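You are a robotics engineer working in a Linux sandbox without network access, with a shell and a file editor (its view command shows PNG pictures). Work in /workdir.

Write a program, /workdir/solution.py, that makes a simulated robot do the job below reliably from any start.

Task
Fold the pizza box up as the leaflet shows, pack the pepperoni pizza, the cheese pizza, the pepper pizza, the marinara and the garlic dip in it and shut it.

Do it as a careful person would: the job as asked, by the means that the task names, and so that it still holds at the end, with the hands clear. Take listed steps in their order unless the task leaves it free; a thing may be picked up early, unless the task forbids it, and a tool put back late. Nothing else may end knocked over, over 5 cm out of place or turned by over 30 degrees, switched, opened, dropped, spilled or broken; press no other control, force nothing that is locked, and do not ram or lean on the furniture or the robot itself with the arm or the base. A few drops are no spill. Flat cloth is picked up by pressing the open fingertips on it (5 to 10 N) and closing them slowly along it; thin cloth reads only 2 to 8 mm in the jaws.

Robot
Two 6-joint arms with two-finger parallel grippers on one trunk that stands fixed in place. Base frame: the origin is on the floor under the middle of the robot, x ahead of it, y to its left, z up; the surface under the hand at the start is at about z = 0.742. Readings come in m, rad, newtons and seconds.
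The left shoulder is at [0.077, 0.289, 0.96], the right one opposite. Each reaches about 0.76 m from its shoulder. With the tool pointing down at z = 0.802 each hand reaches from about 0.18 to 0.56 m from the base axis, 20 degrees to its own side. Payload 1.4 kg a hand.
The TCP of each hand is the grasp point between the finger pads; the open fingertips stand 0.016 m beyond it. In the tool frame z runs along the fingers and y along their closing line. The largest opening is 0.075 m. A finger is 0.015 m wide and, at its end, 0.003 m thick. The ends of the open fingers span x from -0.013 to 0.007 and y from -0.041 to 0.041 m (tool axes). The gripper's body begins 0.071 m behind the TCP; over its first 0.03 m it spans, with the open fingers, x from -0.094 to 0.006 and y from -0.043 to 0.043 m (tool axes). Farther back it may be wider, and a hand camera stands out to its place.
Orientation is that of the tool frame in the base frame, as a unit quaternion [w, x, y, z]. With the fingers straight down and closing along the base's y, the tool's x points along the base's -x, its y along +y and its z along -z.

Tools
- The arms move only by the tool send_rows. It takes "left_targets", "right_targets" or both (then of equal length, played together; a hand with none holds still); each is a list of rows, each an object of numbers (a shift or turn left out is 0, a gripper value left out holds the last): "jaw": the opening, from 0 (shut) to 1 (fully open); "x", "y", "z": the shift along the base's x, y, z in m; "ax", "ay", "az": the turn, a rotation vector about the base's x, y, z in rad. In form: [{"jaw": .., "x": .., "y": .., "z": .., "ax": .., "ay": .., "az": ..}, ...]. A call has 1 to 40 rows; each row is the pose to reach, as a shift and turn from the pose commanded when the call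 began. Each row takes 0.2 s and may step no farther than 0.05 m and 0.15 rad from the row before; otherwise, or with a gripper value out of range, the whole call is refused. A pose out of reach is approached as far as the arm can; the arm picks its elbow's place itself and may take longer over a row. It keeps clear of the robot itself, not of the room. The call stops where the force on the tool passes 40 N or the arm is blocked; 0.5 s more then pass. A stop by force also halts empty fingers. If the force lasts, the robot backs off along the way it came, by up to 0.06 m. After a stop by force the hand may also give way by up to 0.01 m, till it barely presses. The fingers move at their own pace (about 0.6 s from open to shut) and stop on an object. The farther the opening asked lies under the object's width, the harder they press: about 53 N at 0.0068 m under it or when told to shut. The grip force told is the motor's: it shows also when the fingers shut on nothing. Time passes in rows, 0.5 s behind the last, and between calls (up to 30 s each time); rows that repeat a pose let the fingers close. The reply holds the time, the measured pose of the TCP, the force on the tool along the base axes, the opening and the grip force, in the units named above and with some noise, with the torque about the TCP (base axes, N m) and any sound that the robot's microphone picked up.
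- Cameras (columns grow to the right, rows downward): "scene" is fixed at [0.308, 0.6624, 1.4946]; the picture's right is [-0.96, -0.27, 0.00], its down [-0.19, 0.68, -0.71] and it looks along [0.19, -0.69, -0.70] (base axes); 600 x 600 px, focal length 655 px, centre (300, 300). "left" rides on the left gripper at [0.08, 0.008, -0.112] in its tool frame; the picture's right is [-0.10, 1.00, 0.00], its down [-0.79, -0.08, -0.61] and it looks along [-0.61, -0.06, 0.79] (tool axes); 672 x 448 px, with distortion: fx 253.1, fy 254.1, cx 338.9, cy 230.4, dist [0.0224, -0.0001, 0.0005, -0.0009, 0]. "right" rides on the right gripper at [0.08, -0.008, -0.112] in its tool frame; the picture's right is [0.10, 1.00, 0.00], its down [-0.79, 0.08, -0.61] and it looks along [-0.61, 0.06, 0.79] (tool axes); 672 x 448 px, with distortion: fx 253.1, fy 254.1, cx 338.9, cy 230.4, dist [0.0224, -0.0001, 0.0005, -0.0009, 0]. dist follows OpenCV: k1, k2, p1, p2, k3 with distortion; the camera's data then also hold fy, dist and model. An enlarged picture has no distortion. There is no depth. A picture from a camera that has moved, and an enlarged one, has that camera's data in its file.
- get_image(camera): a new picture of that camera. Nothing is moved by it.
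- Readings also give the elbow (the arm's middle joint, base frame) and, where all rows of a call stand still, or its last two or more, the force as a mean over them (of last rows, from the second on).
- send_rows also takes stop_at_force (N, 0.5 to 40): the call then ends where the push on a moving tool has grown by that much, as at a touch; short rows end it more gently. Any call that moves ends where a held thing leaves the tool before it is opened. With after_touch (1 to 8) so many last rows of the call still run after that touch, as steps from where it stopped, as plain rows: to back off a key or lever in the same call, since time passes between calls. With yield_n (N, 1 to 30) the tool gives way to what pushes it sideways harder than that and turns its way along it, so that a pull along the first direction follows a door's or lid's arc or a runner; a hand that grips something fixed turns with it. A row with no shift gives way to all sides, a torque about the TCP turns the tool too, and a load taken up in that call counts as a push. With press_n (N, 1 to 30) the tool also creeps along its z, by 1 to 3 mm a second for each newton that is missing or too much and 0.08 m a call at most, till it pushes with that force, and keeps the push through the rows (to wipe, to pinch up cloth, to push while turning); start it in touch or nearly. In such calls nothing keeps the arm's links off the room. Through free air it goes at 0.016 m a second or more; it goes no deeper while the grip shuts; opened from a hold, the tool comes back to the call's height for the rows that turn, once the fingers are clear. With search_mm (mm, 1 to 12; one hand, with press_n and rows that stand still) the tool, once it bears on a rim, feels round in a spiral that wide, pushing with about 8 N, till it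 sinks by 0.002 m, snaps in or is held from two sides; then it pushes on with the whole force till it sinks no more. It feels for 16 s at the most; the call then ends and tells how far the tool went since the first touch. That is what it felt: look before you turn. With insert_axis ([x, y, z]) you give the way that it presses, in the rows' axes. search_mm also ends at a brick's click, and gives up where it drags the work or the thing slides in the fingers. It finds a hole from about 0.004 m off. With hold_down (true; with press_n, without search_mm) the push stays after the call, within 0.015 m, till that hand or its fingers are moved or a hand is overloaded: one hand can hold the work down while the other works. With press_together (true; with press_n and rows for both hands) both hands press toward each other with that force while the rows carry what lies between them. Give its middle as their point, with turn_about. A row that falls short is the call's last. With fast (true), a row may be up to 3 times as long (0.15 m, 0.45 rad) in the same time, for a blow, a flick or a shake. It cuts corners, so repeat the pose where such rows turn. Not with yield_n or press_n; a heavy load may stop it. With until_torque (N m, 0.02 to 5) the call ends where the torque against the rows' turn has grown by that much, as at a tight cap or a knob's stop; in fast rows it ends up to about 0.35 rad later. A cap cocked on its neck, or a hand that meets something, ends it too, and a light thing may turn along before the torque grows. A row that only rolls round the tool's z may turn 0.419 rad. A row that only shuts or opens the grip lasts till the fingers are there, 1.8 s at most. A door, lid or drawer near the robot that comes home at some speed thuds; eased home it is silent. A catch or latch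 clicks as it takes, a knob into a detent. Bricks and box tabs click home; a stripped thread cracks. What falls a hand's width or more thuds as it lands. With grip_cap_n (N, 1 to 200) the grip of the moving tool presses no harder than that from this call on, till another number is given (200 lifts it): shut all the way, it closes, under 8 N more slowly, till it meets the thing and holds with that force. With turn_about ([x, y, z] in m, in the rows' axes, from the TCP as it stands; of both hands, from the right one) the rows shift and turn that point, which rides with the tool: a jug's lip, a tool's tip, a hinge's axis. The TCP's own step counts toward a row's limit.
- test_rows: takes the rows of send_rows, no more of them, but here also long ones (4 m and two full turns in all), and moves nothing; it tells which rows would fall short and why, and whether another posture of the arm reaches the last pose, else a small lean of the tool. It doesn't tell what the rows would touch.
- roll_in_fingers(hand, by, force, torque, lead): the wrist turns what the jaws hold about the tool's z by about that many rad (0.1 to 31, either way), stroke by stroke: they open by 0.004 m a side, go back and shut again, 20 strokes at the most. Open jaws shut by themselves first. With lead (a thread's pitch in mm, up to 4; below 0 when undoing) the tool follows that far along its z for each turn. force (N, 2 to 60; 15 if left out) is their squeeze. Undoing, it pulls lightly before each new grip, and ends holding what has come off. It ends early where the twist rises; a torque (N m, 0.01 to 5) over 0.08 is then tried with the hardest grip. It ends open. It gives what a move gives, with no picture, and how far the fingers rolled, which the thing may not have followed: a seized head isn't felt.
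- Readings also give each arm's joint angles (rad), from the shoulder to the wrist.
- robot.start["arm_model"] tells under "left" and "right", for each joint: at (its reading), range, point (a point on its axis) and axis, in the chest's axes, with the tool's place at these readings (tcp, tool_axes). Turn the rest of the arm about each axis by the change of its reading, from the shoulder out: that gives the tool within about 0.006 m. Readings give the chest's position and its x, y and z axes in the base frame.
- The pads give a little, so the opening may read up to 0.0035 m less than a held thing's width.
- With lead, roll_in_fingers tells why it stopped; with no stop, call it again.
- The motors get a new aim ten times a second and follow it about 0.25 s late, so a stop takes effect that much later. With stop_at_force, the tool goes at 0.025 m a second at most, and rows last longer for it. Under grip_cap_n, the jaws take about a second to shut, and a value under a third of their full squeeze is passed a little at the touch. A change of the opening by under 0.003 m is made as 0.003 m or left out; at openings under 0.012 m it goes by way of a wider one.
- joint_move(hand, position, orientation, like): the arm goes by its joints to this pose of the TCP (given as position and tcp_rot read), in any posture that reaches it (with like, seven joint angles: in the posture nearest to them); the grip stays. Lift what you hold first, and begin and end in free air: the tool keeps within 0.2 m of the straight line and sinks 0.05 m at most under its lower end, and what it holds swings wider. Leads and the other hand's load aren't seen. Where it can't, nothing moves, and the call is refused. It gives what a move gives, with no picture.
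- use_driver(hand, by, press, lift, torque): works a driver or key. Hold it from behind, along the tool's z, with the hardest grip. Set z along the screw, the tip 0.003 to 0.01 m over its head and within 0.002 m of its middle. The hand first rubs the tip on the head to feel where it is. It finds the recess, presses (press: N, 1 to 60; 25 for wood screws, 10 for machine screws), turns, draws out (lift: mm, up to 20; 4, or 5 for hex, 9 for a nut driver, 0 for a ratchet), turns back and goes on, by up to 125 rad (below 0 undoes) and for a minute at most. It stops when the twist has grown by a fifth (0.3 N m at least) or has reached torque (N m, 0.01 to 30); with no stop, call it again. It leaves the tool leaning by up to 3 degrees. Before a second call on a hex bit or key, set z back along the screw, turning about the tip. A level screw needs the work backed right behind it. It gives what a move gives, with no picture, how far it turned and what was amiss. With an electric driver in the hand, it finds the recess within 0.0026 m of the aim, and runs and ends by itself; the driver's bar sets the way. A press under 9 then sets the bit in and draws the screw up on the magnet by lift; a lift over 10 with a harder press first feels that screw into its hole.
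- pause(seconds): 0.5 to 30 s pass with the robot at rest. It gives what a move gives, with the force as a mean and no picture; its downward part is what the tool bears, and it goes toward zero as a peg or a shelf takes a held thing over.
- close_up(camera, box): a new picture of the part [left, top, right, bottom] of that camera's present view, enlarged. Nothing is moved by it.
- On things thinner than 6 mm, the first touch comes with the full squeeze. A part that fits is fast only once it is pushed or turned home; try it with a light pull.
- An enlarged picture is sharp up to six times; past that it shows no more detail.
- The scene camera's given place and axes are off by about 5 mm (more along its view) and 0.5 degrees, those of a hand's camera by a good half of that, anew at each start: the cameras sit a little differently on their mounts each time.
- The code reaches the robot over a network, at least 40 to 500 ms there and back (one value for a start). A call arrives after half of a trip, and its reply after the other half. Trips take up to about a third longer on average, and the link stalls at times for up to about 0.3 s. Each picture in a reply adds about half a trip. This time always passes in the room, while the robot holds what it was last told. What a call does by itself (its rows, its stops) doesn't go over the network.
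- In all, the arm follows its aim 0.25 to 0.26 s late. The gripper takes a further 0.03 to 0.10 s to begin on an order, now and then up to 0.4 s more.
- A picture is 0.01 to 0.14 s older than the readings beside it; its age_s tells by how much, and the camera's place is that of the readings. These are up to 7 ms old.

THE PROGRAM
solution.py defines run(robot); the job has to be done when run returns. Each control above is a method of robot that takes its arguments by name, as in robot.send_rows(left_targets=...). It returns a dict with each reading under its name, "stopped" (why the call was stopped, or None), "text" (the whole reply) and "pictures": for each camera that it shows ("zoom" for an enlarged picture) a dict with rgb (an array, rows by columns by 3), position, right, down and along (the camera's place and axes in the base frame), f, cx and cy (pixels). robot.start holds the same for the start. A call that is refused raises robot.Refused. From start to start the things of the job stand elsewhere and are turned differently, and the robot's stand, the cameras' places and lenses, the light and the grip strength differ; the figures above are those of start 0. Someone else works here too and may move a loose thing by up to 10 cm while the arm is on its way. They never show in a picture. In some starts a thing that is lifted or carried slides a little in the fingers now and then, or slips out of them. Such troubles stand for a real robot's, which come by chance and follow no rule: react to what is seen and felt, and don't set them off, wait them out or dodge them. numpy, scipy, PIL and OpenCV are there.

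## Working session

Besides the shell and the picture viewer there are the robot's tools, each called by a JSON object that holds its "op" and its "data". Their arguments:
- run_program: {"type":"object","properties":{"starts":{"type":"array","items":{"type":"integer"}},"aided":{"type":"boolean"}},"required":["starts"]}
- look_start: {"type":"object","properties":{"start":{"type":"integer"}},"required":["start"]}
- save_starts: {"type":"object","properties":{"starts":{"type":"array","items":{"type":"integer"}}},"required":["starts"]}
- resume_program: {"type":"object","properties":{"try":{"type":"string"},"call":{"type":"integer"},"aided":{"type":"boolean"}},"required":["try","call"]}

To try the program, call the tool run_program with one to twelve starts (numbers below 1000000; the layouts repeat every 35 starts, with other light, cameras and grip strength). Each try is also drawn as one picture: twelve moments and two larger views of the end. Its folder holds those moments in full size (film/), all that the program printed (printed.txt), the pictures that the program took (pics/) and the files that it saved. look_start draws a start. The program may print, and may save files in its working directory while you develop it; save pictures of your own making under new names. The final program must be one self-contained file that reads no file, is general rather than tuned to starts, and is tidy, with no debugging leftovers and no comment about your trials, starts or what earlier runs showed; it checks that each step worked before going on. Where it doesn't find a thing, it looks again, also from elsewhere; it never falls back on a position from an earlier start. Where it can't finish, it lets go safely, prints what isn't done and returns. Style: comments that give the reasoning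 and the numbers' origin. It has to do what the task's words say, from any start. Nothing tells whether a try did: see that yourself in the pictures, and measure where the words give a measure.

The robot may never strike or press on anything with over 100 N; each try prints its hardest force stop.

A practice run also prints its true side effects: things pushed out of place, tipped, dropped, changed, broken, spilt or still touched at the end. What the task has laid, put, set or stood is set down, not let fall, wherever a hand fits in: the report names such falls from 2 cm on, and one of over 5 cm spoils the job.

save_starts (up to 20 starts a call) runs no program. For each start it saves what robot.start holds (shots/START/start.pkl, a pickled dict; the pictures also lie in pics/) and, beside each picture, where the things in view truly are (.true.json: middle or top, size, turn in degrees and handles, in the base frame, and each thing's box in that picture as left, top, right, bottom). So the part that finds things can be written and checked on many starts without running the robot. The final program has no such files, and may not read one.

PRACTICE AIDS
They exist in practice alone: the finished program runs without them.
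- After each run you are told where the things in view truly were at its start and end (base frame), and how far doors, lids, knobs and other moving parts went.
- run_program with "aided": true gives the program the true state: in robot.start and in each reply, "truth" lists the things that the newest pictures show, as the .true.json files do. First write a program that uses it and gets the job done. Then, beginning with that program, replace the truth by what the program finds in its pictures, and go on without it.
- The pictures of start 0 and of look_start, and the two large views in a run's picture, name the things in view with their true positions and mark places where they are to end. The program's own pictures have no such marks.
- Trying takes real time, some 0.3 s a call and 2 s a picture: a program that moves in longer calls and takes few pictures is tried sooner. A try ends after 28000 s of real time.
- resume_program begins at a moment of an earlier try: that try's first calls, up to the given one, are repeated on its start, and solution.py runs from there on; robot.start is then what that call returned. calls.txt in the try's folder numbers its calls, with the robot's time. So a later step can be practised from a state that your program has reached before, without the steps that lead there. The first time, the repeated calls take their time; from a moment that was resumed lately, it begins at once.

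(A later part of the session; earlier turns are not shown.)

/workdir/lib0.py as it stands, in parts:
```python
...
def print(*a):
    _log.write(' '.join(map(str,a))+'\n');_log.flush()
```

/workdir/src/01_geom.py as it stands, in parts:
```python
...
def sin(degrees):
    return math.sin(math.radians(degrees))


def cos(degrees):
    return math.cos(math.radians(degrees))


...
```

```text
truly, parts that move: pizza box left side turns from 90 (shut) to 0 (open) degrees: 0 at the start, 0 to 155.6 on the way, 89.5 at the end; pizza box front wall turns from 90 (shut) to 0 (open) degrees: -0 at the start, -0.4 to 90.7 on the way, 89.4 at the end; pizza box left front ear turns from 90 (shut) to 0 (open) degrees: -0 at the start, -56.6 to 137.2 on the way, 89.6 at the end; pizza box wall top turns from 90 (shut) to 0 (open) degrees: -0 at the start, -0.1 to 92.3 on the way, 90.3 at the end; pizza box back wall turns from 90 (shut) to 0 (open) degrees: -0 at the start, -1.3 to 90.5 on the way, 87.5 at the end; pizza box inner wall turns from 90 (shut) to 0 (open) degrees: 0 at the start, 0 to 154.8 on the way, 88.9 at the end; pizza box left back ear turns from 90 (shut) to 0 (open) degrees: 0 at the start, -57 to 146.5 on the way, 89.4 at the end; pizza box right side turns from 90 (shut) to 0 (open) degrees: 0 at the start, 0 to 151.9 on the way, 89.5 at the end
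Trouble when trying to pack the pepperoni pizza: the pepperoni pizza isn't in the left hand

start 28: the program ran to its end; ended at 3121 s after 859 calls; force stops 0; side effects: none; picture: runs/100_start28/film.png
truly, at the start (base frame, m): pizza box middle [0.283, -0.133, 0.749], turned -100.0 degrees; pepperoni pizza middle [0.57, 0.086, 0.765], turned -93.0 degrees; pizza box inside top [0.285, -0.133, 0.75], turned -100.0 degrees; cheese pizza middle [0.496, 0.091, 0.765], turned -91.0 degrees; pepper pizza middle [0.422, 0.095, 0.765], turned -94.0 degrees; marinara middle [0.353, 0.139, 0.766], turned -93.0 degrees; garlic dip middle [0.348, 0.059, 0.766], turned -93.0 degrees; pizza box back wall middle [0.383, -0.151, 0.749], turned to -0.0 degrees (shut 90.0, open 0.0); pizza box right back ear middle [0.361, -0.265, 0.749], turned to 0.0 degrees (shut 90.0, open 0.0); pizza box right side middle [0.262, -0.247, 0.749], turned to 0.0 degrees (shut 90.0, open 0.0); orange t-shirt middle [0.373, 0.343, 0.774], its own corners (two of the hem, then the upper outer ends) [[0.392, 0.286, 0.753], [0.347, 0.315, 0.749], [0.407, 0.35, 0.748], [0.227, 0.35, 0.754]], the middle of its top edge [0.337, 0.385, 0.749], 20% lying open; pizza box lid middle [0.477, -0.168, 0.749], turned to 0.0 degrees (shut 90.0, open 0.0); pizza box right lid wing middle [0.461, -0.273, 0.749], turned to 0.0 degrees (shut 90.0, open 0.0); pizza box left back ear middle [0.403, -0.037, 0.749], turned to 0.0 degrees (shut 90.0, open 0.0); pizza box left side middle [0.304, -0.018, 0.749], turned to 0.0 degrees (shut 90.0, open 0.0); pizza box front wall middle [0.183, -0.114, 0.749], turned to -0.0 degrees (shut 90.0, open 0.0)
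truly, at the end (base frame, m): pizza box middle [0.364, -0.141, 0.749], turned -77.0 degrees; folded orange t-shirt middle [0.301, -0.422, 0.778], turned -92.0 degrees; orange t-shirt middle [0.373, 0.343, 0.774], its own corners (two of the hem, then the upper outer ends) [[0.392, 0.286, 0.753], [0.347, 0.315, 0.749], [0.407, 0.35, 0.748], [0.227, 0.35, 0.754]], the middle of its top edge [0.337, 0.385, 0.749], 20% lying open; folded orange t-shirt middle [0.298, -0.43, 0.758], turned -95.0 degrees; pizza box right side middle [0.384, -0.231, 0.773], turned to 89.2 degrees (shut 90.0, open 0.0); pizza box right lid wing middle [0.387, -0.224, 0.779], turned to 93.0 degrees (shut 90.0, open 0.0); pizza box right front ear middle [0.306, -0.218, 0.774], turned to 89.6 degrees (shut 90.0, open 0.0); prize tray middle [0.52, -0.427, 0.762], turned -93.0 degrees; pizza box wall top middle [0.293, -0.157, 0.798], turned to 87.2 degrees (shut 90.0, open 0.0); pizza box lid flap middle [0.301, -0.155, 0.778], turned to 87.0 degrees (shut 90.0, open 0.0); pizza box inner wall middle [0.296, -0.156, 0.774], turned to 91.9 degrees (shut 90.0, open 0.0); pizza box front wall middle [0.289, -0.158, 0.773], turned to 89.4 degrees (shut 90.0, open 0.0); pizza box lid middle [0.371, -0.14, 0.798], turned to 92.6 degrees (shut 90.0, open 0.0); crayons middle [0.569, 0.322, 0.757], turned -87.0 degrees; pizza box back wall middle [0.44, -0.124, 0.773], turned to 87.4 degrees (shut 90.0, open 0.0); yo-yo middle [0.573, 0.216, 0.763], turned -93.0 degrees
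truly, parts that move: pizza box back wall turns from 90 (shut) to 0 (open) degrees: -0 at the start, -1.3 to 90.5 on the way, 87.4 at the end; pizza box right back ear turns from 90 (shut) to 0 (open) degrees: 0 at the start, -28.6 to 154.1 on the way, 89.4 at the end; pizza box right side turns from 90 (shut) to 0 (open) degrees: 0 at the start, 0 to 148.3 on the way, 89.2 at the end; pizza box lid turns from 90 (shut) to 0 (open) degrees: 0 at the start, -0.6 to 92.6 on the way, 92.6 at the end; pizza box right lid wing turns from 90 (shut) to 0 (open) degrees: 0 at the start, 0 to 156.3 on the way, 93 at the end; pizza box left back ear turns from 90 (shut) to 0 (open) degrees: 0 at the start, -49.8 to 146.2 on the way, 89.4 at the end; pizza box left side turns from 90 (shut) to 0 (open) degrees: 0 at the start, 0 to 153.5 on the way, 89.2 at the end; pizza box front wall turns from 90 (shut) to 0 (open) degrees: -0 at the start, -1.2 to 90.7 on the way, 89.4 at the end
Trouble when trying to pack the pepper pizza: the pepper pizza isn't in the right hand

start 29: the program ran to its end; ended at 2918 s after 802 calls; force stops 0; side effects: none; picture: runs/100_start29/film.png
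truly, at the start (base frame, m): pizza box middle [0.323, -0.166, 0.744], turned -89.0 degrees; pepperoni pizza middle [0.542, 0.111, 0.76], turned -89.0 degrees; pizza box inside top [0.325, -0.166, 0.745], turned -89.0 degrees; cheese pizza middle [0.468, 0.111, 0.76], turned -87.0 degrees; pepper pizza middle [0.394, 0.111, 0.76], turned -90.0 degrees; marinara middle [0.321, 0.15, 0.761], turned -90.0 degrees; garlic dip middle [0.322, 0.07, 0.761], turned -90.0 degrees; wooden serving board middle [0.427, 0.111, 0.746], turned -90.0 degrees; orange t-shirt middle [0.342, 0.362, 0.769], its own corners (two of the hem, then the upper outer ends) [[0.364, 0.307, 0.748], [0.318, 0.333, 0.744], [0.376, 0.371, 0.743], [0.196, 0.363, 0.75]], the middle of its top edge [0.304, 0.402, 0.744], 20% lying open; yo-yo middle [0.548, 0.245, 0.758], turned -91.0 degrees; pizza box left front ear middle [0.218, -0.052, 0.744], turned to -0.0 degrees (shut 90.0, open 0.0); pizza box left side middle [0.321, -0.05, 0.744], turned to 0.0 degrees (shut 90.0, open 0.0); pizza box front wall middle [0.222, -0.168, 0.744], turned to -0.0 degrees (shut 90.0, open 0.0); pizza box wall top middle [0.194, -0.169, 0.744], turned to -0.0 degrees (shut 90.0, open 0.0); pizza box inner wall middle [0.166, -0.169, 0.744], turned to 0.0 degrees (shut 90.0, open 0.0); crayons middle [0.539, 0.35, 0.752], turned -85.0 degrees
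truly, at the end (base frame, m): pizza box middle [0.355, -0.163, 0.744], turned -68.0 degrees; pizza box inside top [0.357, -0.162, 0.745], turned -68.0 degrees; orange t-shirt middle [0.342, 0.362, 0.769], its own corners (two of the hem, then the upper outer ends) [[0.364, 0.307, 0.748], [0.318, 0.333, 0.744], [0.376, 0.371, 0.743], [0.196, 0.363, 0.75]], the middle of its top edge [0.304, 0.402, 0.744], 20% lying open; folded orange t-shirt middle [0.3, -0.418, 0.773], turned -91.0 degrees; folded orange t-shirt middle [0.299, -0.429, 0.753], turned -94.0 degrees; pizza box right side middle [0.39, -0.248, 0.769], turned to 89.3 degrees (shut 90.0, open 0.0); pizza box right lid wing middle [0.392, -0.241, 0.774], turned to 93.3 degrees (shut 90.0, open 0.0); pizza box wall top middle [0.287, -0.191, 0.793], turned to 86.4 degrees (shut 90.0, open 0.0); pizza box lid flap middle [0.295, -0.188, 0.772], turned to 86.8 degrees (shut 90.0, open 0.0); pizza box front wall middle [0.284, -0.192, 0.769], turned to 89.4 degrees (shut 90.0, open 0.0); pizza box inner wall middle [0.291, -0.19, 0.769], turned to 92.8 degrees (shut 90.0, open 0.0); pizza box lid middle [0.362, -0.16, 0.792], turned to 92.9 degrees (shut 90.0, open 0.0); prize tray middle [0.534, -0.377, 0.757], turned -88.0 degrees; crayons middle [0.539, 0.35, 0.752], turned -85.0 degrees; yo-yo middle [0.548, 0.245, 0.758], turned -91.0 degrees; pizza box back wall middle [0.427, -0.134, 0.769], turned to 87.4 degrees (shut 90.0, open 0.0)
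truly, parts that move: pizza box left front ear turns from 90 (shut) to 0 (open) degrees: -0 at the start, -54.6 to 137.2 on the way, 89.6 at the end; pizza box left side turns from 90 (shut) to 0 (open) degrees: 0 at the start, 0 to 155 on the way, 89.3 at the end; pizza box front wall turns from 90 (shut) to 0 (open) degrees: -0 at the start, -0 to 90.7 on the way, 89.4 at the end; pizza box wall top turns from 90 (shut) to 0 (open) degrees: -0 at the start, -0 to 88.5 on the way, 86.4 at the end; pizza box inner wall turns from 90 (shut) to 0 (open) degrees: 0 at the start, 0 to 155 on the way, 92.8 at the end; pizza box right side turns from 90 (shut) to 0 (open) degrees: 0 at the start, 0 to 150 on the way, 89.3 at the end; pizza box right back ear turns from 90 (shut) to 0 (open) degrees: 0 at the start, -36.5 to 154.1 on the way, 88.6 at the end; pizza box right front ear turns from 90 (shut) to 0 (open) degrees: -0 at the start, -36 to 140.8 on the way, 89.6 at the end

start 30: the program ran to its end; ended at 2987 s after 796 calls; force stops 1, the hardest at 40 N; side effects: none; picture: runs/100_start30/film.png
truly, at the start (base frame, m): pizza box middle [0.323, -0.149, 0.744], turned -100.0 degrees; pepperoni pizza middle [0.558, 0.107, 0.76], turned -92.0 degrees; pizza box inside top [0.325, -0.149, 0.746], turned -100.0 degrees; cheese pizza middle [0.484, 0.111, 0.76], turned -90.0 degrees; pepper pizza middle [0.41, 0.114, 0.76], turned -93.0 degrees; marinara middle [0.34, 0.157, 0.761], turned -93.0 degrees; garlic dip middle [0.336, 0.077, 0.761], turned -93.0 degrees; orange t-shirt middle [0.357, 0.361, 0.769], its own corners (two of the hem, then the upper outer ends) [[0.378, 0.305, 0.748], [0.332, 0.333, 0.744], [0.391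, 0.369, 0.744], [0.211, 0.367, 0.75]], the middle of its top edge [0.321, 0.403, 0.744], 20% lying open; pizza box front wall middle [0.224, -0.131, 0.744], turned to -0.0 degrees (shut 90.0, open 0.0); pizza box wall top middle [0.196, -0.126, 0.744], turned to -0.0 degrees (shut 90.0, open 0.0); pizza box left front ear middle [0.243, -0.016, 0.744], turned to -0.0 degrees (shut 90.0, open 0.0); pizza box inner wall middle [0.169, -0.121, 0.744], turned to 0.0 degrees (shut 90.0, open 0.0); pizza box left side middle [0.344, -0.034, 0.744], turned to 0.0 degrees (shut 90.0, open 0.0); pizza box right front ear middle [0.202, -0.245, 0.744], turned to -0.0 degrees (shut 90.0, open 0.0); pizza box right side middle [0.303, -0.263, 0.744], turned to 0.0 degrees (shut 90.0, open 0.0); pizza box back wall middle [0.423, -0.167, 0.744], turned to -0.0 degrees (shut 90.0, open 0.0)
truly, at the end (base frame, m): pizza box middle [0.353, -0.146, 0.744], turned -77.0 degrees; orange t-shirt middle [0.357, 0.361, 0.769], its own corners (two of the hem, then the upper outer ends) [[0.378, 0.305, 0.748], [0.332, 0.333, 0.744], [0.391, 0.369, 0.744], [0.211, 0.367, 0.75]], the middle of its top edge [0.321, 0.403, 0.744], 20% lying open; folded orange t-shirt middle [0.276, -0.401, 0.774], turned -106.0 degrees; folded orange t-shirt middle [0.275, -0.452, 0.753], turned -102.0 degrees; pizza box right side middle [0.373, -0.236, 0.769], turned to 89.3 degrees (shut 90.0, open 0.0); pizza box right lid wing middle [0.375, -0.229, 0.774], turned to 94.2 degrees (shut 90.0, open 0.0); pizza box right front ear middle [0.295, -0.223, 0.769], turned to 89.6 degrees (shut 90.0, open 0.0); prize tray middle [0.515, -0.41, 0.758], turned -94.0 degrees; pizza box wall top middle [0.281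, -0.162, 0.793], turned to 86.5 degrees (shut 90.0, open 0.0); pizza box lid flap middle [0.289, -0.161, 0.772], turned to 86.8 degrees (shut 90.0, open 0.0); pizza box inner wall middle [0.285, -0.162, 0.77], turned to 92.7 degrees (shut 90.0, open 0.0); pizza box lid middle [0.359, -0.145, 0.793], turned to 92.8 degrees (shut 90.0, open 0.0); pizza box front wall middle [0.278, -0.163, 0.769], turned to 89.4 degrees (shut 90.0, open 0.0); crayons middle [0.554, 0.343, 0.753], turned -87.0 degrees; pizza box back wall middle [0.428, -0.129, 0.769], turned to 87.5 degrees (shut 90.0, open 0.0); yo-yo middle [0.559, 0.237, 0.759], turned -93.0 degrees
truly, parts that move: pizza box front wall turns from 90 (shut) to 0 (open) degrees: -0 at the start, -6.8 to 90.7 on the way, 89.4 at the end; pizza box wall top turns from 90 (shut) to 0 (open) degrees: -0 at the start, -0.3 to 88.5 on the way, 86.5 at the end; pizza box left front ear turns from 90 (shut) to 0 (open) degrees: -0 at the start, -49.7 to 140.6 on the way, 89.6 at the end; pizza box inner wall turns from 90 (shut) to 0 (open) degrees: 0 at the start, 0 to 155 on the way, 92.7 at the end; pizza box left side turns from 90 (shut) to 0 (open) degrees: 0 at the start, 0 to 153.6 on the way, 89.3 at the end; pizza box right front ear turns from 90 (shut) to 0 (open) degrees: -0 at the start, -21.5 to 140 on the way, 89.6 at the end; pizza box right side turns from 90 (shut) to 0 (open) degrees: 0 at the start, 0 to 145.5 on the way, 89.3 at the end; pizza box back wall turns from 90 (shut) to 0 (open) degrees: -0 at the start, -1.3 to 90.5 on the way, 87.5 at the end
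Trouble when trying to fold the right side up: stopped in row 3 (right hand): the force on the tool passed its limit at 40 N (the readings are from after the stop); the commanded pose is now the measured one

start 31: the program ran to its end; ended at 2890 s after 782 calls; force stops 0; side effects: none; picture: runs/100_start31/film.png
truly, at the start (base frame, m): pizza box middle [0.431, -0.096, 0.739], turned -89.0 degrees; pepperoni pizza middle [0.631, 0.193, 0.755], turned -84.0 degrees; pizza box inside top [0.433, -0.096, 0.74], turned -89.0 degrees; cheese pizza middle [0.558, 0.186, 0.755], turned -82.0 degrees; pepper pizza middle [0.484, 0.179, 0.755], turned -85.0 degrees; marinara middle [0.409, 0.212, 0.756], turned -85.0 degrees; garlic dip middle [0.416, 0.132, 0.756], turned -85.0 degrees; pizza box inner wall middle [0.275, -0.1, 0.739], turned to 0.0 degrees (shut 90.0, open 0.0); pizza box wall top middle [0.302, -0.099, 0.739], turned to -0.0 degrees (shut 90.0, open 0.0); pizza box front wall middle [0.33, -0.098, 0.739], turned to -0.0 degrees (shut 90.0, open 0.0); pizza box left front ear middle [0.326, 0.018, 0.739], turned to -0.0 degrees (shut 90.0, open 0.0); pizza box right front ear middle [0.332, -0.214, 0.739], turned to -0.0 degrees (shut 90.0, open 0.0); pizza box left side middle [0.429, 0.02, 0.739], turned to 0.0 degrees (shut 90.0, open 0.0); orange t-shirt middle [0.405, 0.425, 0.764], its own corners (two of the hem, then the upper outer ends) [[0.433, 0.373, 0.743], [0.384, 0.394, 0.739], [0.437, 0.438, 0.738], [0.26, 0.41, 0.745]], the middle of its top edge [0.363, 0.461, 0.739], 20% lying open; wooden serving board middle [0.517, 0.182, 0.741], turned -85.0 degrees; pizza box right side middle [0.434, -0.212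, 0.739], turned to 0.0 degrees (shut 90.0, open 0.0)
truly, at the end (base frame, m): pizza box middle [0.343, -0.096, 0.739], turned -78.0 degrees; marinara middle [0.315, -0.145, 0.751], turned 18.0 degrees; orange t-shirt middle [0.405, 0.425, 0.764], its own corners (two of the hem, then the upper outer ends) [[0.433, 0.373, 0.743], [0.384, 0.394, 0.739], [0.437, 0.438, 0.738], [0.26, 0.41, 0.745]], the middle of its top edge [0.363, 0.461, 0.739], 20% lying open; folded orange t-shirt middle [0.456, -0.356, 0.768], turned -86.0 degrees; folded orange t-shirt middle [0.454, -0.362, 0.748], turned -88.0 degrees; pizza box right side middle [0.363, -0.186, 0.764], turned to 89.2 degrees (shut 90.0, open 0.0); pizza box right lid wing middle [0.365, -0.179, 0.77], turned to 93.9 degrees (shut 90.0, open 0.0); pizza box right front ear middle [0.285, -0.173, 0.764], turned to 89.6 degrees (shut 90.0, open 0.0); pizza box wall top middle [0.272, -0.111, 0.788], turned to 86.1 degrees (shut 90.0, open 0.0); pizza box lid flap middle [0.28, -0.11, 0.769], turned to 87.5 degrees (shut 90.0, open 0.0); pizza box inner wall middle [0.275, -0.111, 0.764], turned to 93.1 degrees (shut 90.0, open 0.0); pizza box front wall middle [0.268, -0.112, 0.764], turned to 89.4 degrees (shut 90.0, open 0.0); pizza box lid middle [0.35, -0.094, 0.788], turned to 92.1 degrees (shut 90.0, open 0.0); wooden serving board middle [0.517, 0.182, 0.741], turned -85.0 degrees; crayons middle [0.602, 0.435, 0.747], turned -78.0 degrees; yo-yo middle [0.622, 0.332, 0.753], turned -84.0 degrees
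truly, parts that move: pizza box inner wall turns from 90 (shut) to 0 (open) degrees: 0 at the start, 0 to 154.9 on the way, 93.1 at the end; pizza box wall top turns from 90 (shut) to 0 (open) degrees: -0 at the start, -0.4 to 88.1 on the way, 86.1 at the end; pizza box front wall turns from 90 (shut) to 0 (open) degrees: -0 at the start, -0.4 to 90.7 on the way, 89.4 at the end; pizza box left front ear turns from 90 (shut) to 0 (open) degrees: -0 at the start, -46.4 to 137.3 on the way, 89.6 at the end; pizza box right front ear turns from 90 (shut) to 0 (open) degrees: -0 at the start, -26.3 to 139.6 on the way, 89.6 at the end; pizza box left side turns from 90 (shut) to 0 (open) degrees: 0 at the start, 0 to 152.7 on the way, 89.2 at the end; pizza box right side turns from 90 (shut) to 0 (open) degrees: 0 at the start, -0.2 to 147.2 on the way, 89.2 at the end; pizza box right back ear turns from 90 (shut) to 0 (open) degrees: 0 at the start, -26.8 to 153.6 on the way, 89.4 at the end
Trouble when trying to fold the lid's front flap: stopped in row 9 (right hand): the arm was blocked (hand on something outside); the commanded pose is now the measured one
```

{"op": "save_starts", "data": {"starts": [20,21,22,23,24,25,26,27,28,29,30,31]}}

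```text
shots/20: start.pkl, pics/000_scene.true.json, pics/000_right.true.json, pics/000_left.true.json
shots/21: start.pkl, pics/000_scene.true.json, pics/000_right.true.json, pics/000_left.true.json
shots/22: start.pkl, pics/000_scene.true.json, pics/000_right.true.json, pics/000_left.true.json
shots/23: start.pkl, pics/000_scene.true.json, pics/000_right.true.json, pics/000_left.true.json
shots/24: start.pkl, pics/000_scene.true.json, pics/000_right.true.json, pics/000_left.true.json
shots/25: start.pkl, pics/000_scene.true.json, pics/000_right.true.json, pics/000_left.true.json
shots/26: start.pkl, pics/000_scene.true.json, pics/000_right.true.json, pics/000_left.true.json
shots/27: start.pkl, pics/000_scene.true.json, pics/000_right.true.json, pics/000_left.true.json
shots/28: start.pkl, pics/000_scene.true.json, pics/000_right.true.json, pics/000_left.true.json
shots/29: start.pkl, pics/000_scene.true.json, pics/000_right.true.json, pics/000_left.true.json
shots/30: start.pkl, pics/000_scene.true.json, pics/000_right.true.json, pics/000_left.true.json
shots/31: start.pkl, pics/000_scene.true.json, pics/000_right.true.json, pics/000_left.true.json
```

```bash
cd /workdir; cat tools/all.py; ls tools; sed -n 1,75p src/10_front.py; ls runs/100_start20/pics | wc -l;  ls runs/100_start25/pics | tail -30 | tr '\n' ' '
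```

```text
import os;os.environ['OPENBLAS_NUM_THREADS']='1'
# all.py first last layouts... : the jobs offline, with ideal results
import sys,time
exec(open('/workdir/tools/off.py').read());VERB=False
_mv=Cell.move
def _move(s,h,steps,*a,**k):
    _mv(s,h,steps,*a,**k)
    if steps[-1].push[2]<-22 and steps[-1].gap==0: s.clicks+=2
    if steps[-1].squeeze and 'inner' in steps[-1].folds: s.belief.reading[h+'_finger_gap']=.009
Cell.move=_move
_rf=Cell.reach_for
def _rf2(s,*a,**k):
    global VERB
    c,h,m,hold=s.choose(*a,**k)
    if c>float(os.environ.get('C',999)): print('  ',h,m and brief(m.args[1:4]),s.belief['box'][[0,1,5]].round(),end='');VERB=True;s.choose(*a,**k);VERB=False
    return _rf(s,*a,**k)
if 'C' in os.environ: Cell.reach_for=_rf2
for n in map(int,sys.argv[1:]):
    out=[];t=time.time()
    def note(*a):
        if a[0]=='chose': out.append(f"{a[3].split('_')[0]}:{a[1][0]}{float(a[2]):.0f}"+(a[4][a[4].rindex('('):].split()[0]+')' if 'slide' in a[3] else '>'+a[4].split(')')[1].split()[0] if 'flap' in a[4] and 'fold' in a[3] else ''))
        elif a[0][:3]=='JOB': out.append('='+a[0].split()[-1]+' |')
        else: out.append(' '.join(brief(x) for x in a))
    c=fake(n);c.belief.covariance*=.01;p=c.belief['box'][[0,1,5]].round()
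    try:
        with_food(c,n)
        for j in jobs(c):
            insist(c,j)
    except Trouble as e: out.append(f'FAIL {e}')
    'C' in os.environ or print(n,p,' '.join(out),f'{time.time()-t:.0f}s',flush=True)
all.py
at.py
cyc.py
fit0.py
food.py
grips.py
holds.py
inbox.py
lag.py
lg
lidtest.py
load.py
mkset.py
mont.py
moved.py
off.py
old_hold.py
old_lid.py
pk.py
pri.py
reg.py
reg2.py
regress.py
replay.py
sh.py
shift.py
shs.py
sm
sub.py
t.py
tuck.py
when.py
# ---------------------------------------------------------------------------------------------
# The front wall, which rolls over the front ears and locks into the base.
# ---------------------------------------------------------------------------------------------

def hook_inner_wall(cell):
    """Turn the inner wall up and the front wall down. Of the two creases between them, the inner one is the weaker and bends."""
    belief = cell.belief
    skew = max(0, 90 - belief["front"] - belief["top"] - belief["inner"])
    options = [(abs(along) / 15 + abs(slant) / 10 + less / 4,
                partial(fold_path, belief, "inner", Grip(along, width_of("inner"), slant, flip, 17 / cos(slant), skew),
                        120 - less, {"front": 4, "top": 10}, (-130, 0, 0)))
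               for along, slant, flip, less in itertools.product((0, -15, 15), (0, -15, 15, -28, 28), (0, 180), (0, 10, 20, 30))]
    fold(cell, "inner", *approach(cell, 420, 20, options, ["inner"], held=ANYWHERE), 25)


Poise = namedtuple("Poise", "along lean slant flip")


def push_step(belief, name, poise, folds, width, overlap, gap, force):
    """The outer finger, or both when shut, behind a panel and reaching so far in from its edge."""
    panel = belief.panel(name, folds) @ crease_frame(name, poise.along)
    rotation = (belief.box @ crease_frame(name))[:3, :3] @ rx(poise.lean)
    _, radial, inward = panel[:3, :3].T
    _, outward, up = rotation.T
    # A panel that overhangs the fingertip bears on the finger with its edge.
    point = apply(panel, (0, width, -CARD / 2)) - overlap * (up if up @ inward > 0 else radial)
    frame = pose(point + outward * (-gap / 2 if gap else 3), rotation)
    step = fingers_at(frame, (0, 0, 0), ry(poise.slant) @ rz(poise.flip), gap, folds=folds)
    sunk = belief["box"][2] - CARD / 2 - apply(step.tool, hand_points(gap))[:, 2].min()
    # Part of the push goes toward the crease, so that a slip takes the finger away from the edge.
    return raised(step, max(sunk, 0))._replace(push=np.r_[force * (inward - 0.5 * radial), 0, 0, 0])


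def drawn_out(belief, name, step, distance):
    """The step moved level, away from a crease of the flat blank."""
    return step._replace(tool=pose(distance * (belief.box @ crease_frame(name))[:3, 1]) @ step.tool, push=NO_PUSH)


def double_path(belief, poise):
    """At first the push also raises the front wall. The finger rises with it, or it would lose its lever."""
    stages = [{}] + [{"front": front, "top": 6, "inner": inner}
                     for front, inner in ((15, max(belief["inner"], 70)), (17, 88), (15, 107), (12, 126), (7, 144), (3, 162))]
    over = [push_step(belief, "inner", poise, folds, width_of("inner"), 16, 0, 3) for folds in stages]
    behind = drawn_out(belief, "inner", over[0], 12)
    press = bearing_on(over[-1], apply(over[-1].tool, TIP), (0, 0, -6))
    return [raised(behind, 35), behind], over, [press], [raised(step, 6) for step in over[:2:-1]] + [raised(over[3], 45)]


def double_inner_wall(cell):
    """Push the standing inner wall right over onto the front wall, so that it rests beyond the square."""
    belief = cell.belief
    options = [(abs(along) / 15 + abs(slant) / 10 + abs(lean + 10) / 10, partial(double_path, belief, Poise(along, lean, slant, flip)))
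               for along, lean, slant, flip in itertools.product((0, -15, 15), (0, -10, -20), (0, -15, 15, -30, 30), (0, 180))]
    hand, make = approach(cell, 420, 30, options, ("inner", "top", "front"), held=ANYWHERE)
    near, over, press, leave = make()
    cell.move(hand, near, speed=60)
    cell.work(hand, over, stride=9)
    cell.move(hand, press, rest=2)
    cell.wait(SETTING)
    show(cell,hand,'doubled')    # DEV
    cell.move(hand, leave, speed=80)
    belief.box_may_slide(4)
    belief.assume("inner", 95, 10)
    for crease in ("front", "top"):
        belief.assume(crease, 4, 4)
    cell.inspect(hand)


def roll_path(belief, poise):
    ridge = width_of("front") + width_of("top")

    def lifting(angle, lean, gap=OPEN - 1):
        return push_step(belief, "front", poise._replace(lean=lean), {"front": angle}, ridge, 14, gap, 4)

    def pressing(angles, lean, force, **more):
166
745_right.json 745_right.png 748_right.json 748_right.png 750_right.json 750_right.png 753_left.json 753_left.png 755_left.json 755_left.png 758_right.json 758_right.png 761_left.json 761_left.png 763_left.json 763_left.png 767_right.json 767_right.png 770_left.json 770_left.png 772_left.json 772_left.png 775_right.json 775_right.png 778_left.json 778_left.png 780_left.json 780_left.png 783_right.json 783_right.png 
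```

View /workdir/runs/100_start20/film.png

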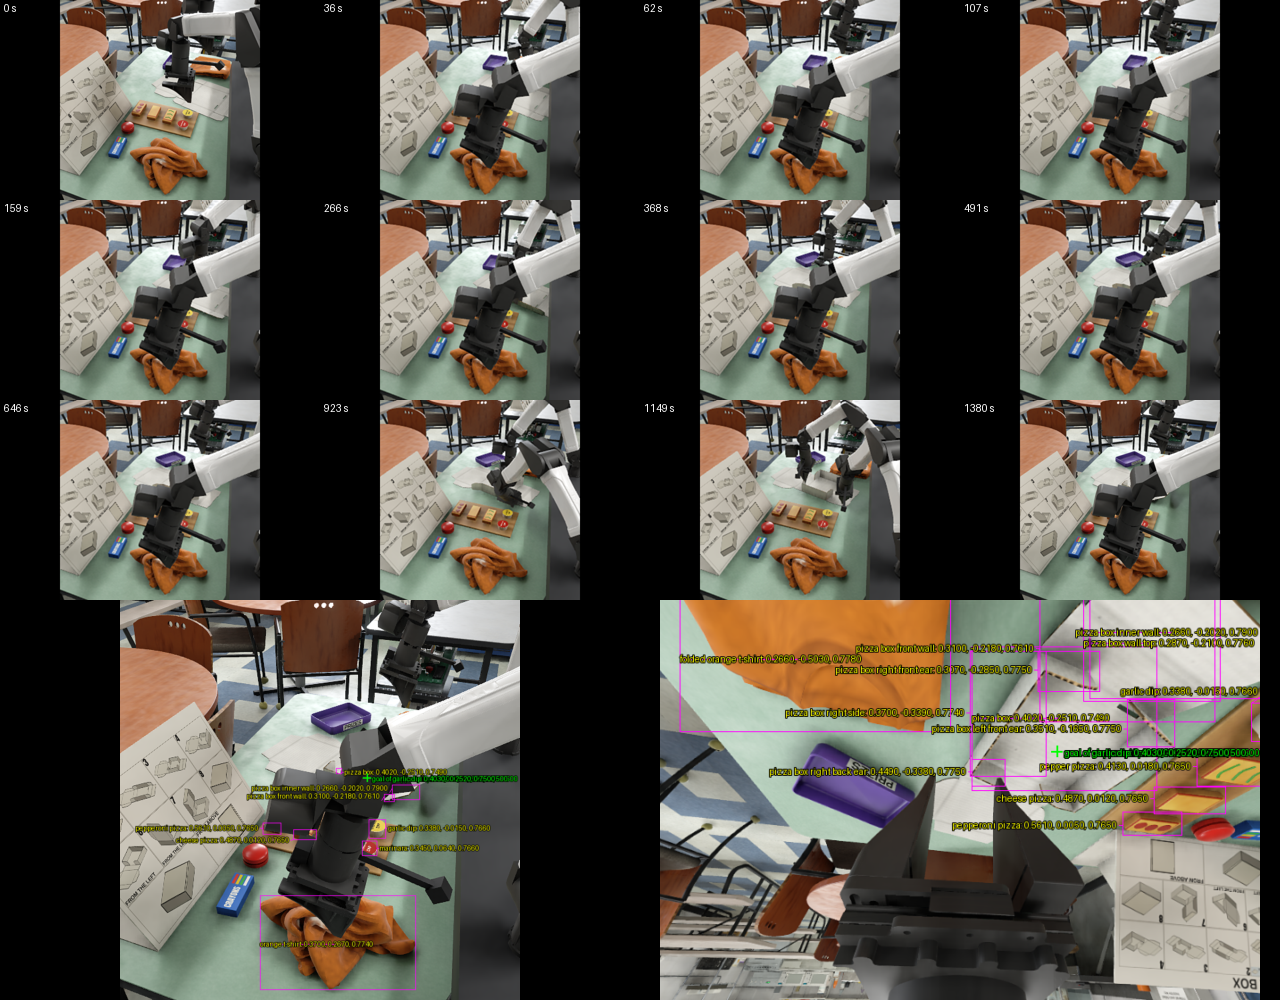

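```bash
cd /workdir; cat tools/off.py; python3 - <<'E'
import json,glob,numpy as np
for n in range(32):
    T={}
    for f in glob.glob(f'/workdir/shots/{n}/pics/*.true.json'):
        d=json.load(open(f)); d=d if isinstance(d,list) else d.get('things',d)
        for x in d: T.setdefault(x['name'],x)
    if not T: continue
    g=lambda k:('%4.0f %4.0f %4.0f'%(T[k]['centre'][0]*1e3,T[k]['centre'][1]*1e3,T[k].get('yaw',-90)+90)) if k in T else ' '*14
    print('%2d'%n,'box',g('pizza box'),'| board',g('wooden serving board'),'| tray',g('prize tray'),'| shirt',g('folded orange t-shirt'))
print({k:T[k]['size'] for k in('prize tray','folded orange t-shirt','wooden serving board')})
E
```

```text
exec(open('/workdir/tools/load.py').read())
import json,copy
def show(*a,**k): pass
_d=open('/workdir/src/dev.py').read();exec(_d[_d.index('def brief'):_d.index('def guarded')]);_sh=str
def snap(*a,**k): pass
class Fake:
    """Ideal kinematics, no physics."""
    class Refused(Exception): pass
    def __init__(s,n):
        s.start=pickle.load(open(f'/workdir/shots/{n}/start.pkl','rb'));s.r={k:v for k,v in s.start.items() if k!='pictures'};s.r['stopped']=None;s.r['text']='';s.t=0
    def send_rows(s,**k):
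        s.r=dict(s.r)
        for h in HANDS:
            rows=k.get(h+'_targets')
            if rows:
                s.t+=.2*len(rows)+.5
                P=read_pose(s.r,h);w=rows[-1]
                s.r[h+'_position']=list(P[:3,3]/1000+[w['x'],w['y'],w['z']])
                x,y,z,q=Rotation.from_matrix(turn([w['ax'],w['ay'],w['az']])@P[:3,:3]).as_quat();s.r[h+'_tcp_rot']=[q,x,y,z]
                s.r[h+'_finger_gap']=max(w['jaw']*.075,.0025 if k.get('grip_cap_n') else .008)
        return s.r
    def pause(s,seconds): s.t+=seconds;return s.r
def true_things(n):
    T={}
    for c in('scene','left','right'):
        for x in json.load(open(f'/workdir/shots/{n}/pics/000_{c}.true.json'))['things']: T[x['name']]=x
    return T
def fake(n,x=None,**angles):
    cell=Cell(Fake(n));b=cell.belief;t=true_things(n)['pizza box']
    b.state[b.part['box']]=[*np.array(t['centre'])*1000,0,0,t['yaw']+90]
    cell.lane=b.box
    if x is not None: b.state[b.part['box'][:3]]=apply(b.box,((x-b['box'][0])/b.box[0,0],0,0))
    for k,v in angles.items(): b.state[b.part[k.replace('_',' ')]]=v
    cell.look=lambda *a:1.0
    return cell
from scipy.spatial import HalfspaceIntersection
from scipy.optimize import linprog
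_V={}
def verts(pl):
    k=pl.tobytes()
    if k not in _V:
        r=linprog([0,0,0,-1],A_ub=np.c_[pl[:,:3],np.ones(len(pl))],b_ub=-pl[:,3],bounds=[(None,None)]*4)
        _V[k]=HalfspaceIntersection(pl,r.x[:3]).intersections
    return _V[k]
def draw(cell,steps={},folds={},zoom=0.55,centre=(380,-50,850),views=('top','side'),size=400):
    """steps: hand -> Step"""
    b=cell.belief;S=[]
    for h,col in(('left',(60,160,60)),('right',(200,90,60))):
        st=steps.get(h) or cell.arms[h].aimed();folds={**folds,**st.folds}
        S+=[(f,p,col) for f,p in hand_solids(st.tool,st.gap)+link_solids(*b.chains[h].forward(b.joints_for(h,st.tool))[1:])]
    S+=[(b.box@f,p,(200,200,200)) for f,p in zip(panel_poses({**b.angles,**folds}).values(),PANEL_SOLIDS)]
    S+=[(np.eye(4),block((0,-400,745),(145,400,865)),(90,90,90))]
    out=[]
    for v in views:
        R={'top':np.array([[1,0,0],[0,-1,0],[0,0,1.]]),'side':np.array([[1,0,0],[0,0,-1],[0,-1,0.]])@b.box[:3,:3].T,'front':np.array([[0,-1,0],[0,0,-1],[-1,0,0.]])@b.box[:3,:3].T}[v]
        im=np.full((size,size,3),255,np.uint8)
        P=[((apply(f,verts(p))-centre)@R.T*zoom+size/2,c) for f,p,c in S]
        for q,c in sorted(P,key=lambda e:e[0][:,2].mean()):
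            h=cv2.convexHull(np.int32(q[:,:2]*4));o=im.copy();cv2.fillConvexPoly(o,h,c,cv2.LINE_AA,2);im=cv2.addWeighted(o,.5,im,.5,0);cv2.polylines(im,[h],True,(0,0,0),1,cv2.LINE_AA,2)
        out.append(im)
    return np.vstack(out)
def mark(*a): pass
def resumed(f='/workdir/m.pkl'):
    start,x,P,arms,d,_=pickle.load(open(f,'rb'))
    r=Fake(0);r.start=start;r.r={k:v for k,v in start.items() if k!='pictures'};r.r['stopped']=None
    cell=Cell(r);cell.__dict__.update(d);b=cell.belief;b.state,b.covariance=x,P;b.locked=d.get('_locked',set())
    for h,a in cell.arms.items():
        a.command,a.joints,a.heading,s=arms[h];a.step=Step(*s);a.step=a.step._replace(push=np.r_[a.step.push,0,0,0][:6])
        r.r[h+'_position']=list(a.command[:3,3]/1000);x_,y,z,q=Rotation.from_matrix(a.command[:3,:3]).as_quat();r.r[h+'_tcp_rot']=[q,x_,y,z]
    b.reading=r.r;cell.look=lambda *a:1.0
    return cell
def why(P,steps):
    out=[]
    for s in steps:
        j=P.belief.joints_for(P.hand,s.tool);pts=apply(s.tool,hand_points(s.gap));_,_,e,w,m,_=P.chain.forward(j)[1];L=np.r_[np.linspace(e,w,6),[m]]
        tp,ed=P.card(s.folds);lim=np.degrees(np.minimum(j-P.chain.limits[:,0],P.chain.limits[:,1]-j));lim[2]=(np.degrees(j[2])-14)/3
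        out.append((lim.min(),lim.argmin()+1,min(P.TRUNK(pts),P.TRUNK(L)-45),min(P.other(pts)-15,P.other(L)-60),min(tp(pts),distance_to(hand_solids(s.tool,s.gap))(ed)),P.clutter(pts)))
    o=np.array(out);k=o.argmin(0)
    return f'room {o[k[0],0]:.0f}(J{o[k[0],1]:.0f}@{k[0]}) '+' '.join(f'{n} {o[k[i],i]:.0f}@{k[i]}' for i,n in((2,'trunk'),(3,'other'),(4,'card'),(5,'clutter')))+f' /{len(steps)}'
_choose=Cell.choose
def _choose2(self,options,touching=(),hands=HANDS,held=False,limit=100):
    r=c,h,m,hold=_choose(self,options,touching,hands,held,limit)
    if m:
        if VERB: print('  >',why(Planner(self,h,touching,[self.belief.joints_for(OTHER[h],self.parking(OTHER[h]).tool)]),[s for p in m() for s in p]),f'cost {c:.0f}')
        self.chosen=h,m
        if VERB and hold:
            w=hold.args[-1];self.hold=hold()[1][1]
            print('  hold',brief(hold.args[:4]),why(Planner(self,OTHER[h],[n for n in PANELS if n=='base' or abs(self.belief[n])<7],[self.belief.joints_for(h,s.tool) for s in w]),sum(hold(),[])))
    elif VERB:
        for h in hands:
            P=Planner(self,h,touching,[self.belief.joints_for(OTHER[h],self.parking(OTHER[h]).tool)])
            O=options[h] if h in options else options
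            R=sorted(((-min(P.chain.room(self.belief.joints_for(h,s.tool)) for p in m() for s in p),i) for i,(d,m) in enumerate(O)))
            for _,i in R[:3]: m=O[i][1];print('  no:',h,brief(m.args[1:]),why(P,[s for p in m() for s in p]))
    return r
Cell.choose=_choose2;VERB=True
def film(cell,hand,steps,k=5,**kw):
    cv2.imwrite('/workdir/v/m.png',np.hstack([draw(cell,{hand:steps[i]},**kw) for i in np.linspace(0,len(steps)-1,k).round().astype(int)]))
Arm.lag=lambda s:np.zeros(3)

Belief.see_box=lambda s,v,*a:(s.covariance.__imul__(0.01),True)[1]
Belief.see_fingertips=lambda s,v:True
Cell.picture=lambda s,c:None
Cell.check_pinch=lambda s,h:None
Cell.settle=lambda s,h,steps,speed=60:s.move(h,steps,speed)
Arm.amend=lambda s,k:None

def with_food(c,n):
    for k,t in true_things(n).items():
        if k in FOOD: c.put_food(k,pose(np.array(t['centre'])*1000-(0,0,t['size'][2]*500),rz(t['yaw'])))

def note_food(*a): return set(FOOD)
def fit_food(b,v,n,g): return 0,g
def check_held(*a): pass
def holds(*a): return True
Cell.close_up=lambda *a:None
def keep(*a): pass
def find_food(*a): return {}
 0 box  313 -191   -6 | board                | tray                | shirt               
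 1 box  388 -152   -3 | board                | tray                | shirt               
 2 box  453 -175    3 | board  458   79    5 | tray                | shirt               
 3 box  332 -103    1 | board                | tray                | shirt               
 4 box  402 -183    3 | board  454   88    4 | tray                | shirt               
 5 box  381 -106   13 | board                | tray                | shirt               
 6 box  375 -102   -7 | board                | tray                | shirt               
 7 box  356 -136  -15 | board                | tray                | shirt               
 8 box  366 -204  -10 | board                | tray                | shirt               
 9 box  425  -95   -7 | board  507  159    6 | tray                | shirt               
10 box  381 -158   -4 | board  468   93   -6 | tray                | shirt               
11 box  408  -94   -6 | board  455  163   -2 | tray                | shirt               
12 box  350  -38   -7 | board  470  207    5 | tray                | shirt               
13 box  344 -100  -10 | board                | tray                | shirt               
14 box  374 -145   14 | board  456  129    3 | tray                | shirt               
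15 box  465 -183    3 | board  496   97    6 | tray                | shirt               
16 box  324 -105   -3 | board                | tray                | shirt               
17 box  345  -76    4 | board                | tray                | shirt               
18 box  407 -207   -3 | board                | tray                | shirt               
19 box  456  -32    6 | board  448  228    1 | tray                | shirt  378 -294    3
20 box  262 -199  -21 | board  446   15   -5 | tray                | shirt               
21 box  304 -117   -2 | board  427  130    3 | tray                | shirt               
22 box  296 -128   -9 | board                | tray                | shirt               
23 box  378 -231    6 | board  467   26   -2 | tray                | shirt               
24 box  358  -65   -2 | board                | tray                | shirt               
25 box  305 -141    3 | board  441  103    6 | tray                | shirt               
26 box  369 -137    8 | board                | tray                | shirt               
27 box  331 -167   -1 | board  457   73   -2 | tray                | shirt               
28 box  283 -133  -10 | board                | tray                | shirt               
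29 box  323 -166    1 | board  427  111    0 | tray                | shirt               
30 box  323 -149  -10 | board                | tray                | shirt               
31 box  431  -96    1 | board  517  182    5 | tray                | shirt               Traceback (most recent call last):
  File "<stdin>", line 10, in <module>
KeyError: 'prize tray'
```

```bash
cd /workdir && cat tools/moved.py | head -20; cat > tools/others.py <<'E'
import pickle,glob,sys,numpy as np
np.set_printoptions(precision=0,suppress=True)
for d in sorted(sum((glob.glob(f'/workdir/runs/{r}_start*') for r in sys.argv[1:]),[]),key=lambda d:int(d.split('start')[1])%35):
    first,last={},{}
    F=sorted(glob.glob(d+'/look_*.pkl'),key=lambda f:int(f.split('look_')[1].split('_')[0]))
    for f in F[:14]+F[14::3]:
        for k,t in pickle.load(open(f,'rb'))[2].items():
            first.setdefault(k,t);last[k]=t
    b=first['wooden serving board'];a=np.radians(b['yaw']+90);R=np.array([[np.cos(a),np.sin(a)],[-np.sin(a),np.cos(a)]])
    g=lambda t:np.r_[R@(np.array(t['centre'])-b['centre'])[:2]*1e3,t['yaw']-b['yaw']]
    print('%2d'%(int(d.split('start')[1])%35),'box',g(first['pizza box']),*[f"| {k[:6]} {g(first[k])} {(g(last[k])-g(first[k])) if np.abs(g(last[k])-g(first[k])).max()>3 else ''}" for k in('prize tray','folded orange t-shirt','wooden serving board') if k in first])
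print({k:first[k]['size'] for k in('prize tray','folded orange t-shirt')},{k:g(first[k]) for k in('pepper pizza','cheese pizza','pepperoni pizza','marinara','garlic dip')})
E
python3 tools/others.py 093 094 097
```

```text
# moved.py dir : when things other than the box moved, by the saved looks
import sys,glob,pickle,numpy as np
for d in sys.argv[1:]:
    last={};prev={}
    for f in sorted(glob.glob(d+'/look_*.pkl')+glob.glob(d+'/food_*.pkl'),key=lambda f:int(f.split('_')[-2])):
        T=pickle.load(open(f,'rb'))[2];k=f.split('_')[-2]
        for n,t in T.items():
            if 'now' in t or 'pizza' in n or 'inside' in n or 'folded' in n or 'garlic' in n or 'marin' in n or 'centre' not in t: continue
            c=np.array(t['centre'])*1000
            if n in last and 4<np.linalg.norm(c-last[n])<100: print(d[-7:],prev[n],k,n,(c-last[n]).round())
            last[n]=c;prev[n]=k
 0 box [-151. -234.   -2.] | prize  [ 113. -514.   -2.]  | folded [-108. -524.   -3.]  | wooden [0. 0. 0.] 
 0 box [-151. -234.   -2.] | prize  [ 113. -514.   -2.]  | folded [-108. -524.   -3.]  | wooden [0. 0. 0.] 
 0 box [-151. -234.   -2.] | folded [-108. -524.   -3.]  | wooden [0. 0. 0.] 
 1 box [ -48. -275.   -2.] | prize  [  95. -515.    0.]  | folded [-126. -531.   -1.] [ -5. -15.  -5.] | wooden [0. 0. 0.] 
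 1 box [ -48. -275.   -2.] | prize  [  96. -514.    0.]  | folded [-126. -531.   -1.] [ -6. -14.  -4.] | wooden [0. 0. 0.] 
 2 box [ -27. -253.   -2.] | prize  [ 133. -501.    2.]  | folded [ -85. -516.    3.] [-3. -8. -3.] | wooden [0. 0. 0.] 
 2 box [ -28. -253.   -2.] | folded [ -88. -523.    0.]  | wooden [0. 0. 0.] 
 3 box [-130. -270.    5.] | prize  [  95. -515.    0.]  | folded [-125. -531.   -1.] [-2. -4. -1.] | wooden [0. 0. 0.] 
 3 box [-130. -270.    5.] | prize  [  95. -515.    0.]  | folded [-125. -531.   -1.] [-0.  4.  1.] | wooden [0. 0. 0.] 
 4 box [ -71. -267.   -1.] | prize  [ 134. -506.    2.]  | folded [ -86. -530.    1.]  | wooden [0. 0. 0.] 
 4 box [ -71. -267.   -1.] | prize  [ 134. -506.    2.]  | folded [ -86. -530.    1.] [-1. -7. -2.] | wooden [0. 0. 0.] 
 5 box [-174. -269.   11.] | folded [-128. -531.   -2.]  | wooden [0. 0. 0.] 
 5 box [-174. -269.   11.] | folded [-128. -531.   -2.]  | wooden [0. 0. 0.] 
 6 box [ -67. -244.  -12.] | prize  [  83. -515.   -2.] [ -4. -11.  -4.] | folded [-138. -524.   -3.]  | wooden [0. 0. 0.] 
 6 box [ -67. -244.  -12.] | prize  [  83. -516.   -2.] [-13.  10. -18.] | folded [-138. -524.   -3.] [ -5. -17.  -6.] | wooden [0. 0. 0.] 
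 7 box [-173. -232.  -11.] | prize  [  89. -517.   -1.]  | folded [-132. -529.   -2.]  | wooden [0. 0. 0.] 
 7 box [-173. -232.  -11.] | prize  [  89. -519.    0.]  | folded [-132. -529.   -2.]  | wooden [0. 0. 0.] 
 7 box [-173. -232.  -11.] | folded [-132. -529.   -2.]  | wooden [0. 0. 0.] 
 7 box [-173. -232.  -11.] | prize  [  89. -517.   -1.]  | folded [-132. -529.   -2.] [-8.  3.  9.] | wooden [0. 0. 0.] 
 8 box [ -48. -260.   -9.] | prize  [ 117. -522.   -4.]  | folded [-103. -530.   -1.] [-3. -8. -2.] | wooden [0. 0. 0.] 
 8 box [ -48. -260.   -9.] | prize  [ 118. -517.   -2.]  | folded [-103. -530.   -1.]  | wooden [0. 0. 0.] 
 8 box [ -48. -260.   -9.] | prize  [ 118. -516.   -1.]  | folded [-103. -530.   -1.] [ -6. -10.  -2.] | wooden [0. 0. 0.] 
 9 box [-108. -244.  -13.] | prize  [  91. -517.   -1.]  | folded [-130. -530.   -2.]  | wooden [0. 0. 0.] 
 9 box [-108. -244.  -13.] | prize  [  92. -515.    0.]  | folded [-130. -530.   -2.]  | wooden [0. 0. 0.] 
10 box [ -60. -259.    2.] | prize  [  90. -516.    0.]  | folded [-130. -531.   -2.]  | wooden [0. 0. 0.] 
11 box [ -38. -259.   -4.] | prize  [ 115. -505.    1.] [ 0. -4. -1.] | folded [-107. -526.    0.] [-2. -8. -3.] | wooden [0. 0. 0.] 
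12 box [-141. -234.  -12.] | prize  [ 102. -525.    3.]  | folded [-122. -531.   -1.]  | wooden [0. 0. 0.] 
13 box [-169. -250.   -9.] | prize  [  92. -517.    0.]  | folded [-130. -530.   -2.] [1. 6. 2.] | wooden [0. 0. 0.] 
14 box [ -96. -269.   11.] | prize  [  92. -516.    0.]  | folded [-129. -530.   -2.] [ 3. -7.  3.] | wooden [0. 0. 0.] [0. 4. 1.]
15 box [ -60. -275.   -3.] | prize  [  97. -514.    0.]  | folded [-124. -531.   -1.] [-1. -6. -1.] | wooden [0. 0. 0.] 
16 box [-178. -231.   -3.] | prize  [  97. -514.    0.]  | folded [-124. -531.   -1.] [2. 8. 2.] | wooden [0. 0. 0.] 
17 box [-188. -234.    3.] | folded [-130. -530.   -2.]  | wooden [0. 0. 0.] 
18 box [ -72. -249.   -3.] | prize  [  91. -515.    0.]  | folded [-130. -530.   -2.]  | wooden [0. 0. 0.] 
18 box [ -72. -249.   -3.] | prize  [  91. -515.    0.]  | folded [-128. -522.    1.]  | wooden [0. 0. 0.] 
19 box [   3. -260.    5.] | folded [ -81. -529.   -1.]  | wooden [0. 0. 0.] 
19 box [   3. -260.    5.] | prize  [ 140. -511.    1.]  | folded [ -81. -529.   -1.]  | wooden [0. 0. 0.] 
{'prize tray': [0.17, 0.12, 0.03], 'folded orange t-shirt': [0.215, 0.244, 0.021]} {'pepper pizza': array([-33.,  -0.,   0.]), 'cheese pizza': array([41., -1.,  3.]), 'pepperoni pizza': array([115.,  -0.,   1.]), 'marinara': array([-104.,   40.,    0.]), 'garlic dip': array([-105.,  -40.,    0.])}
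```

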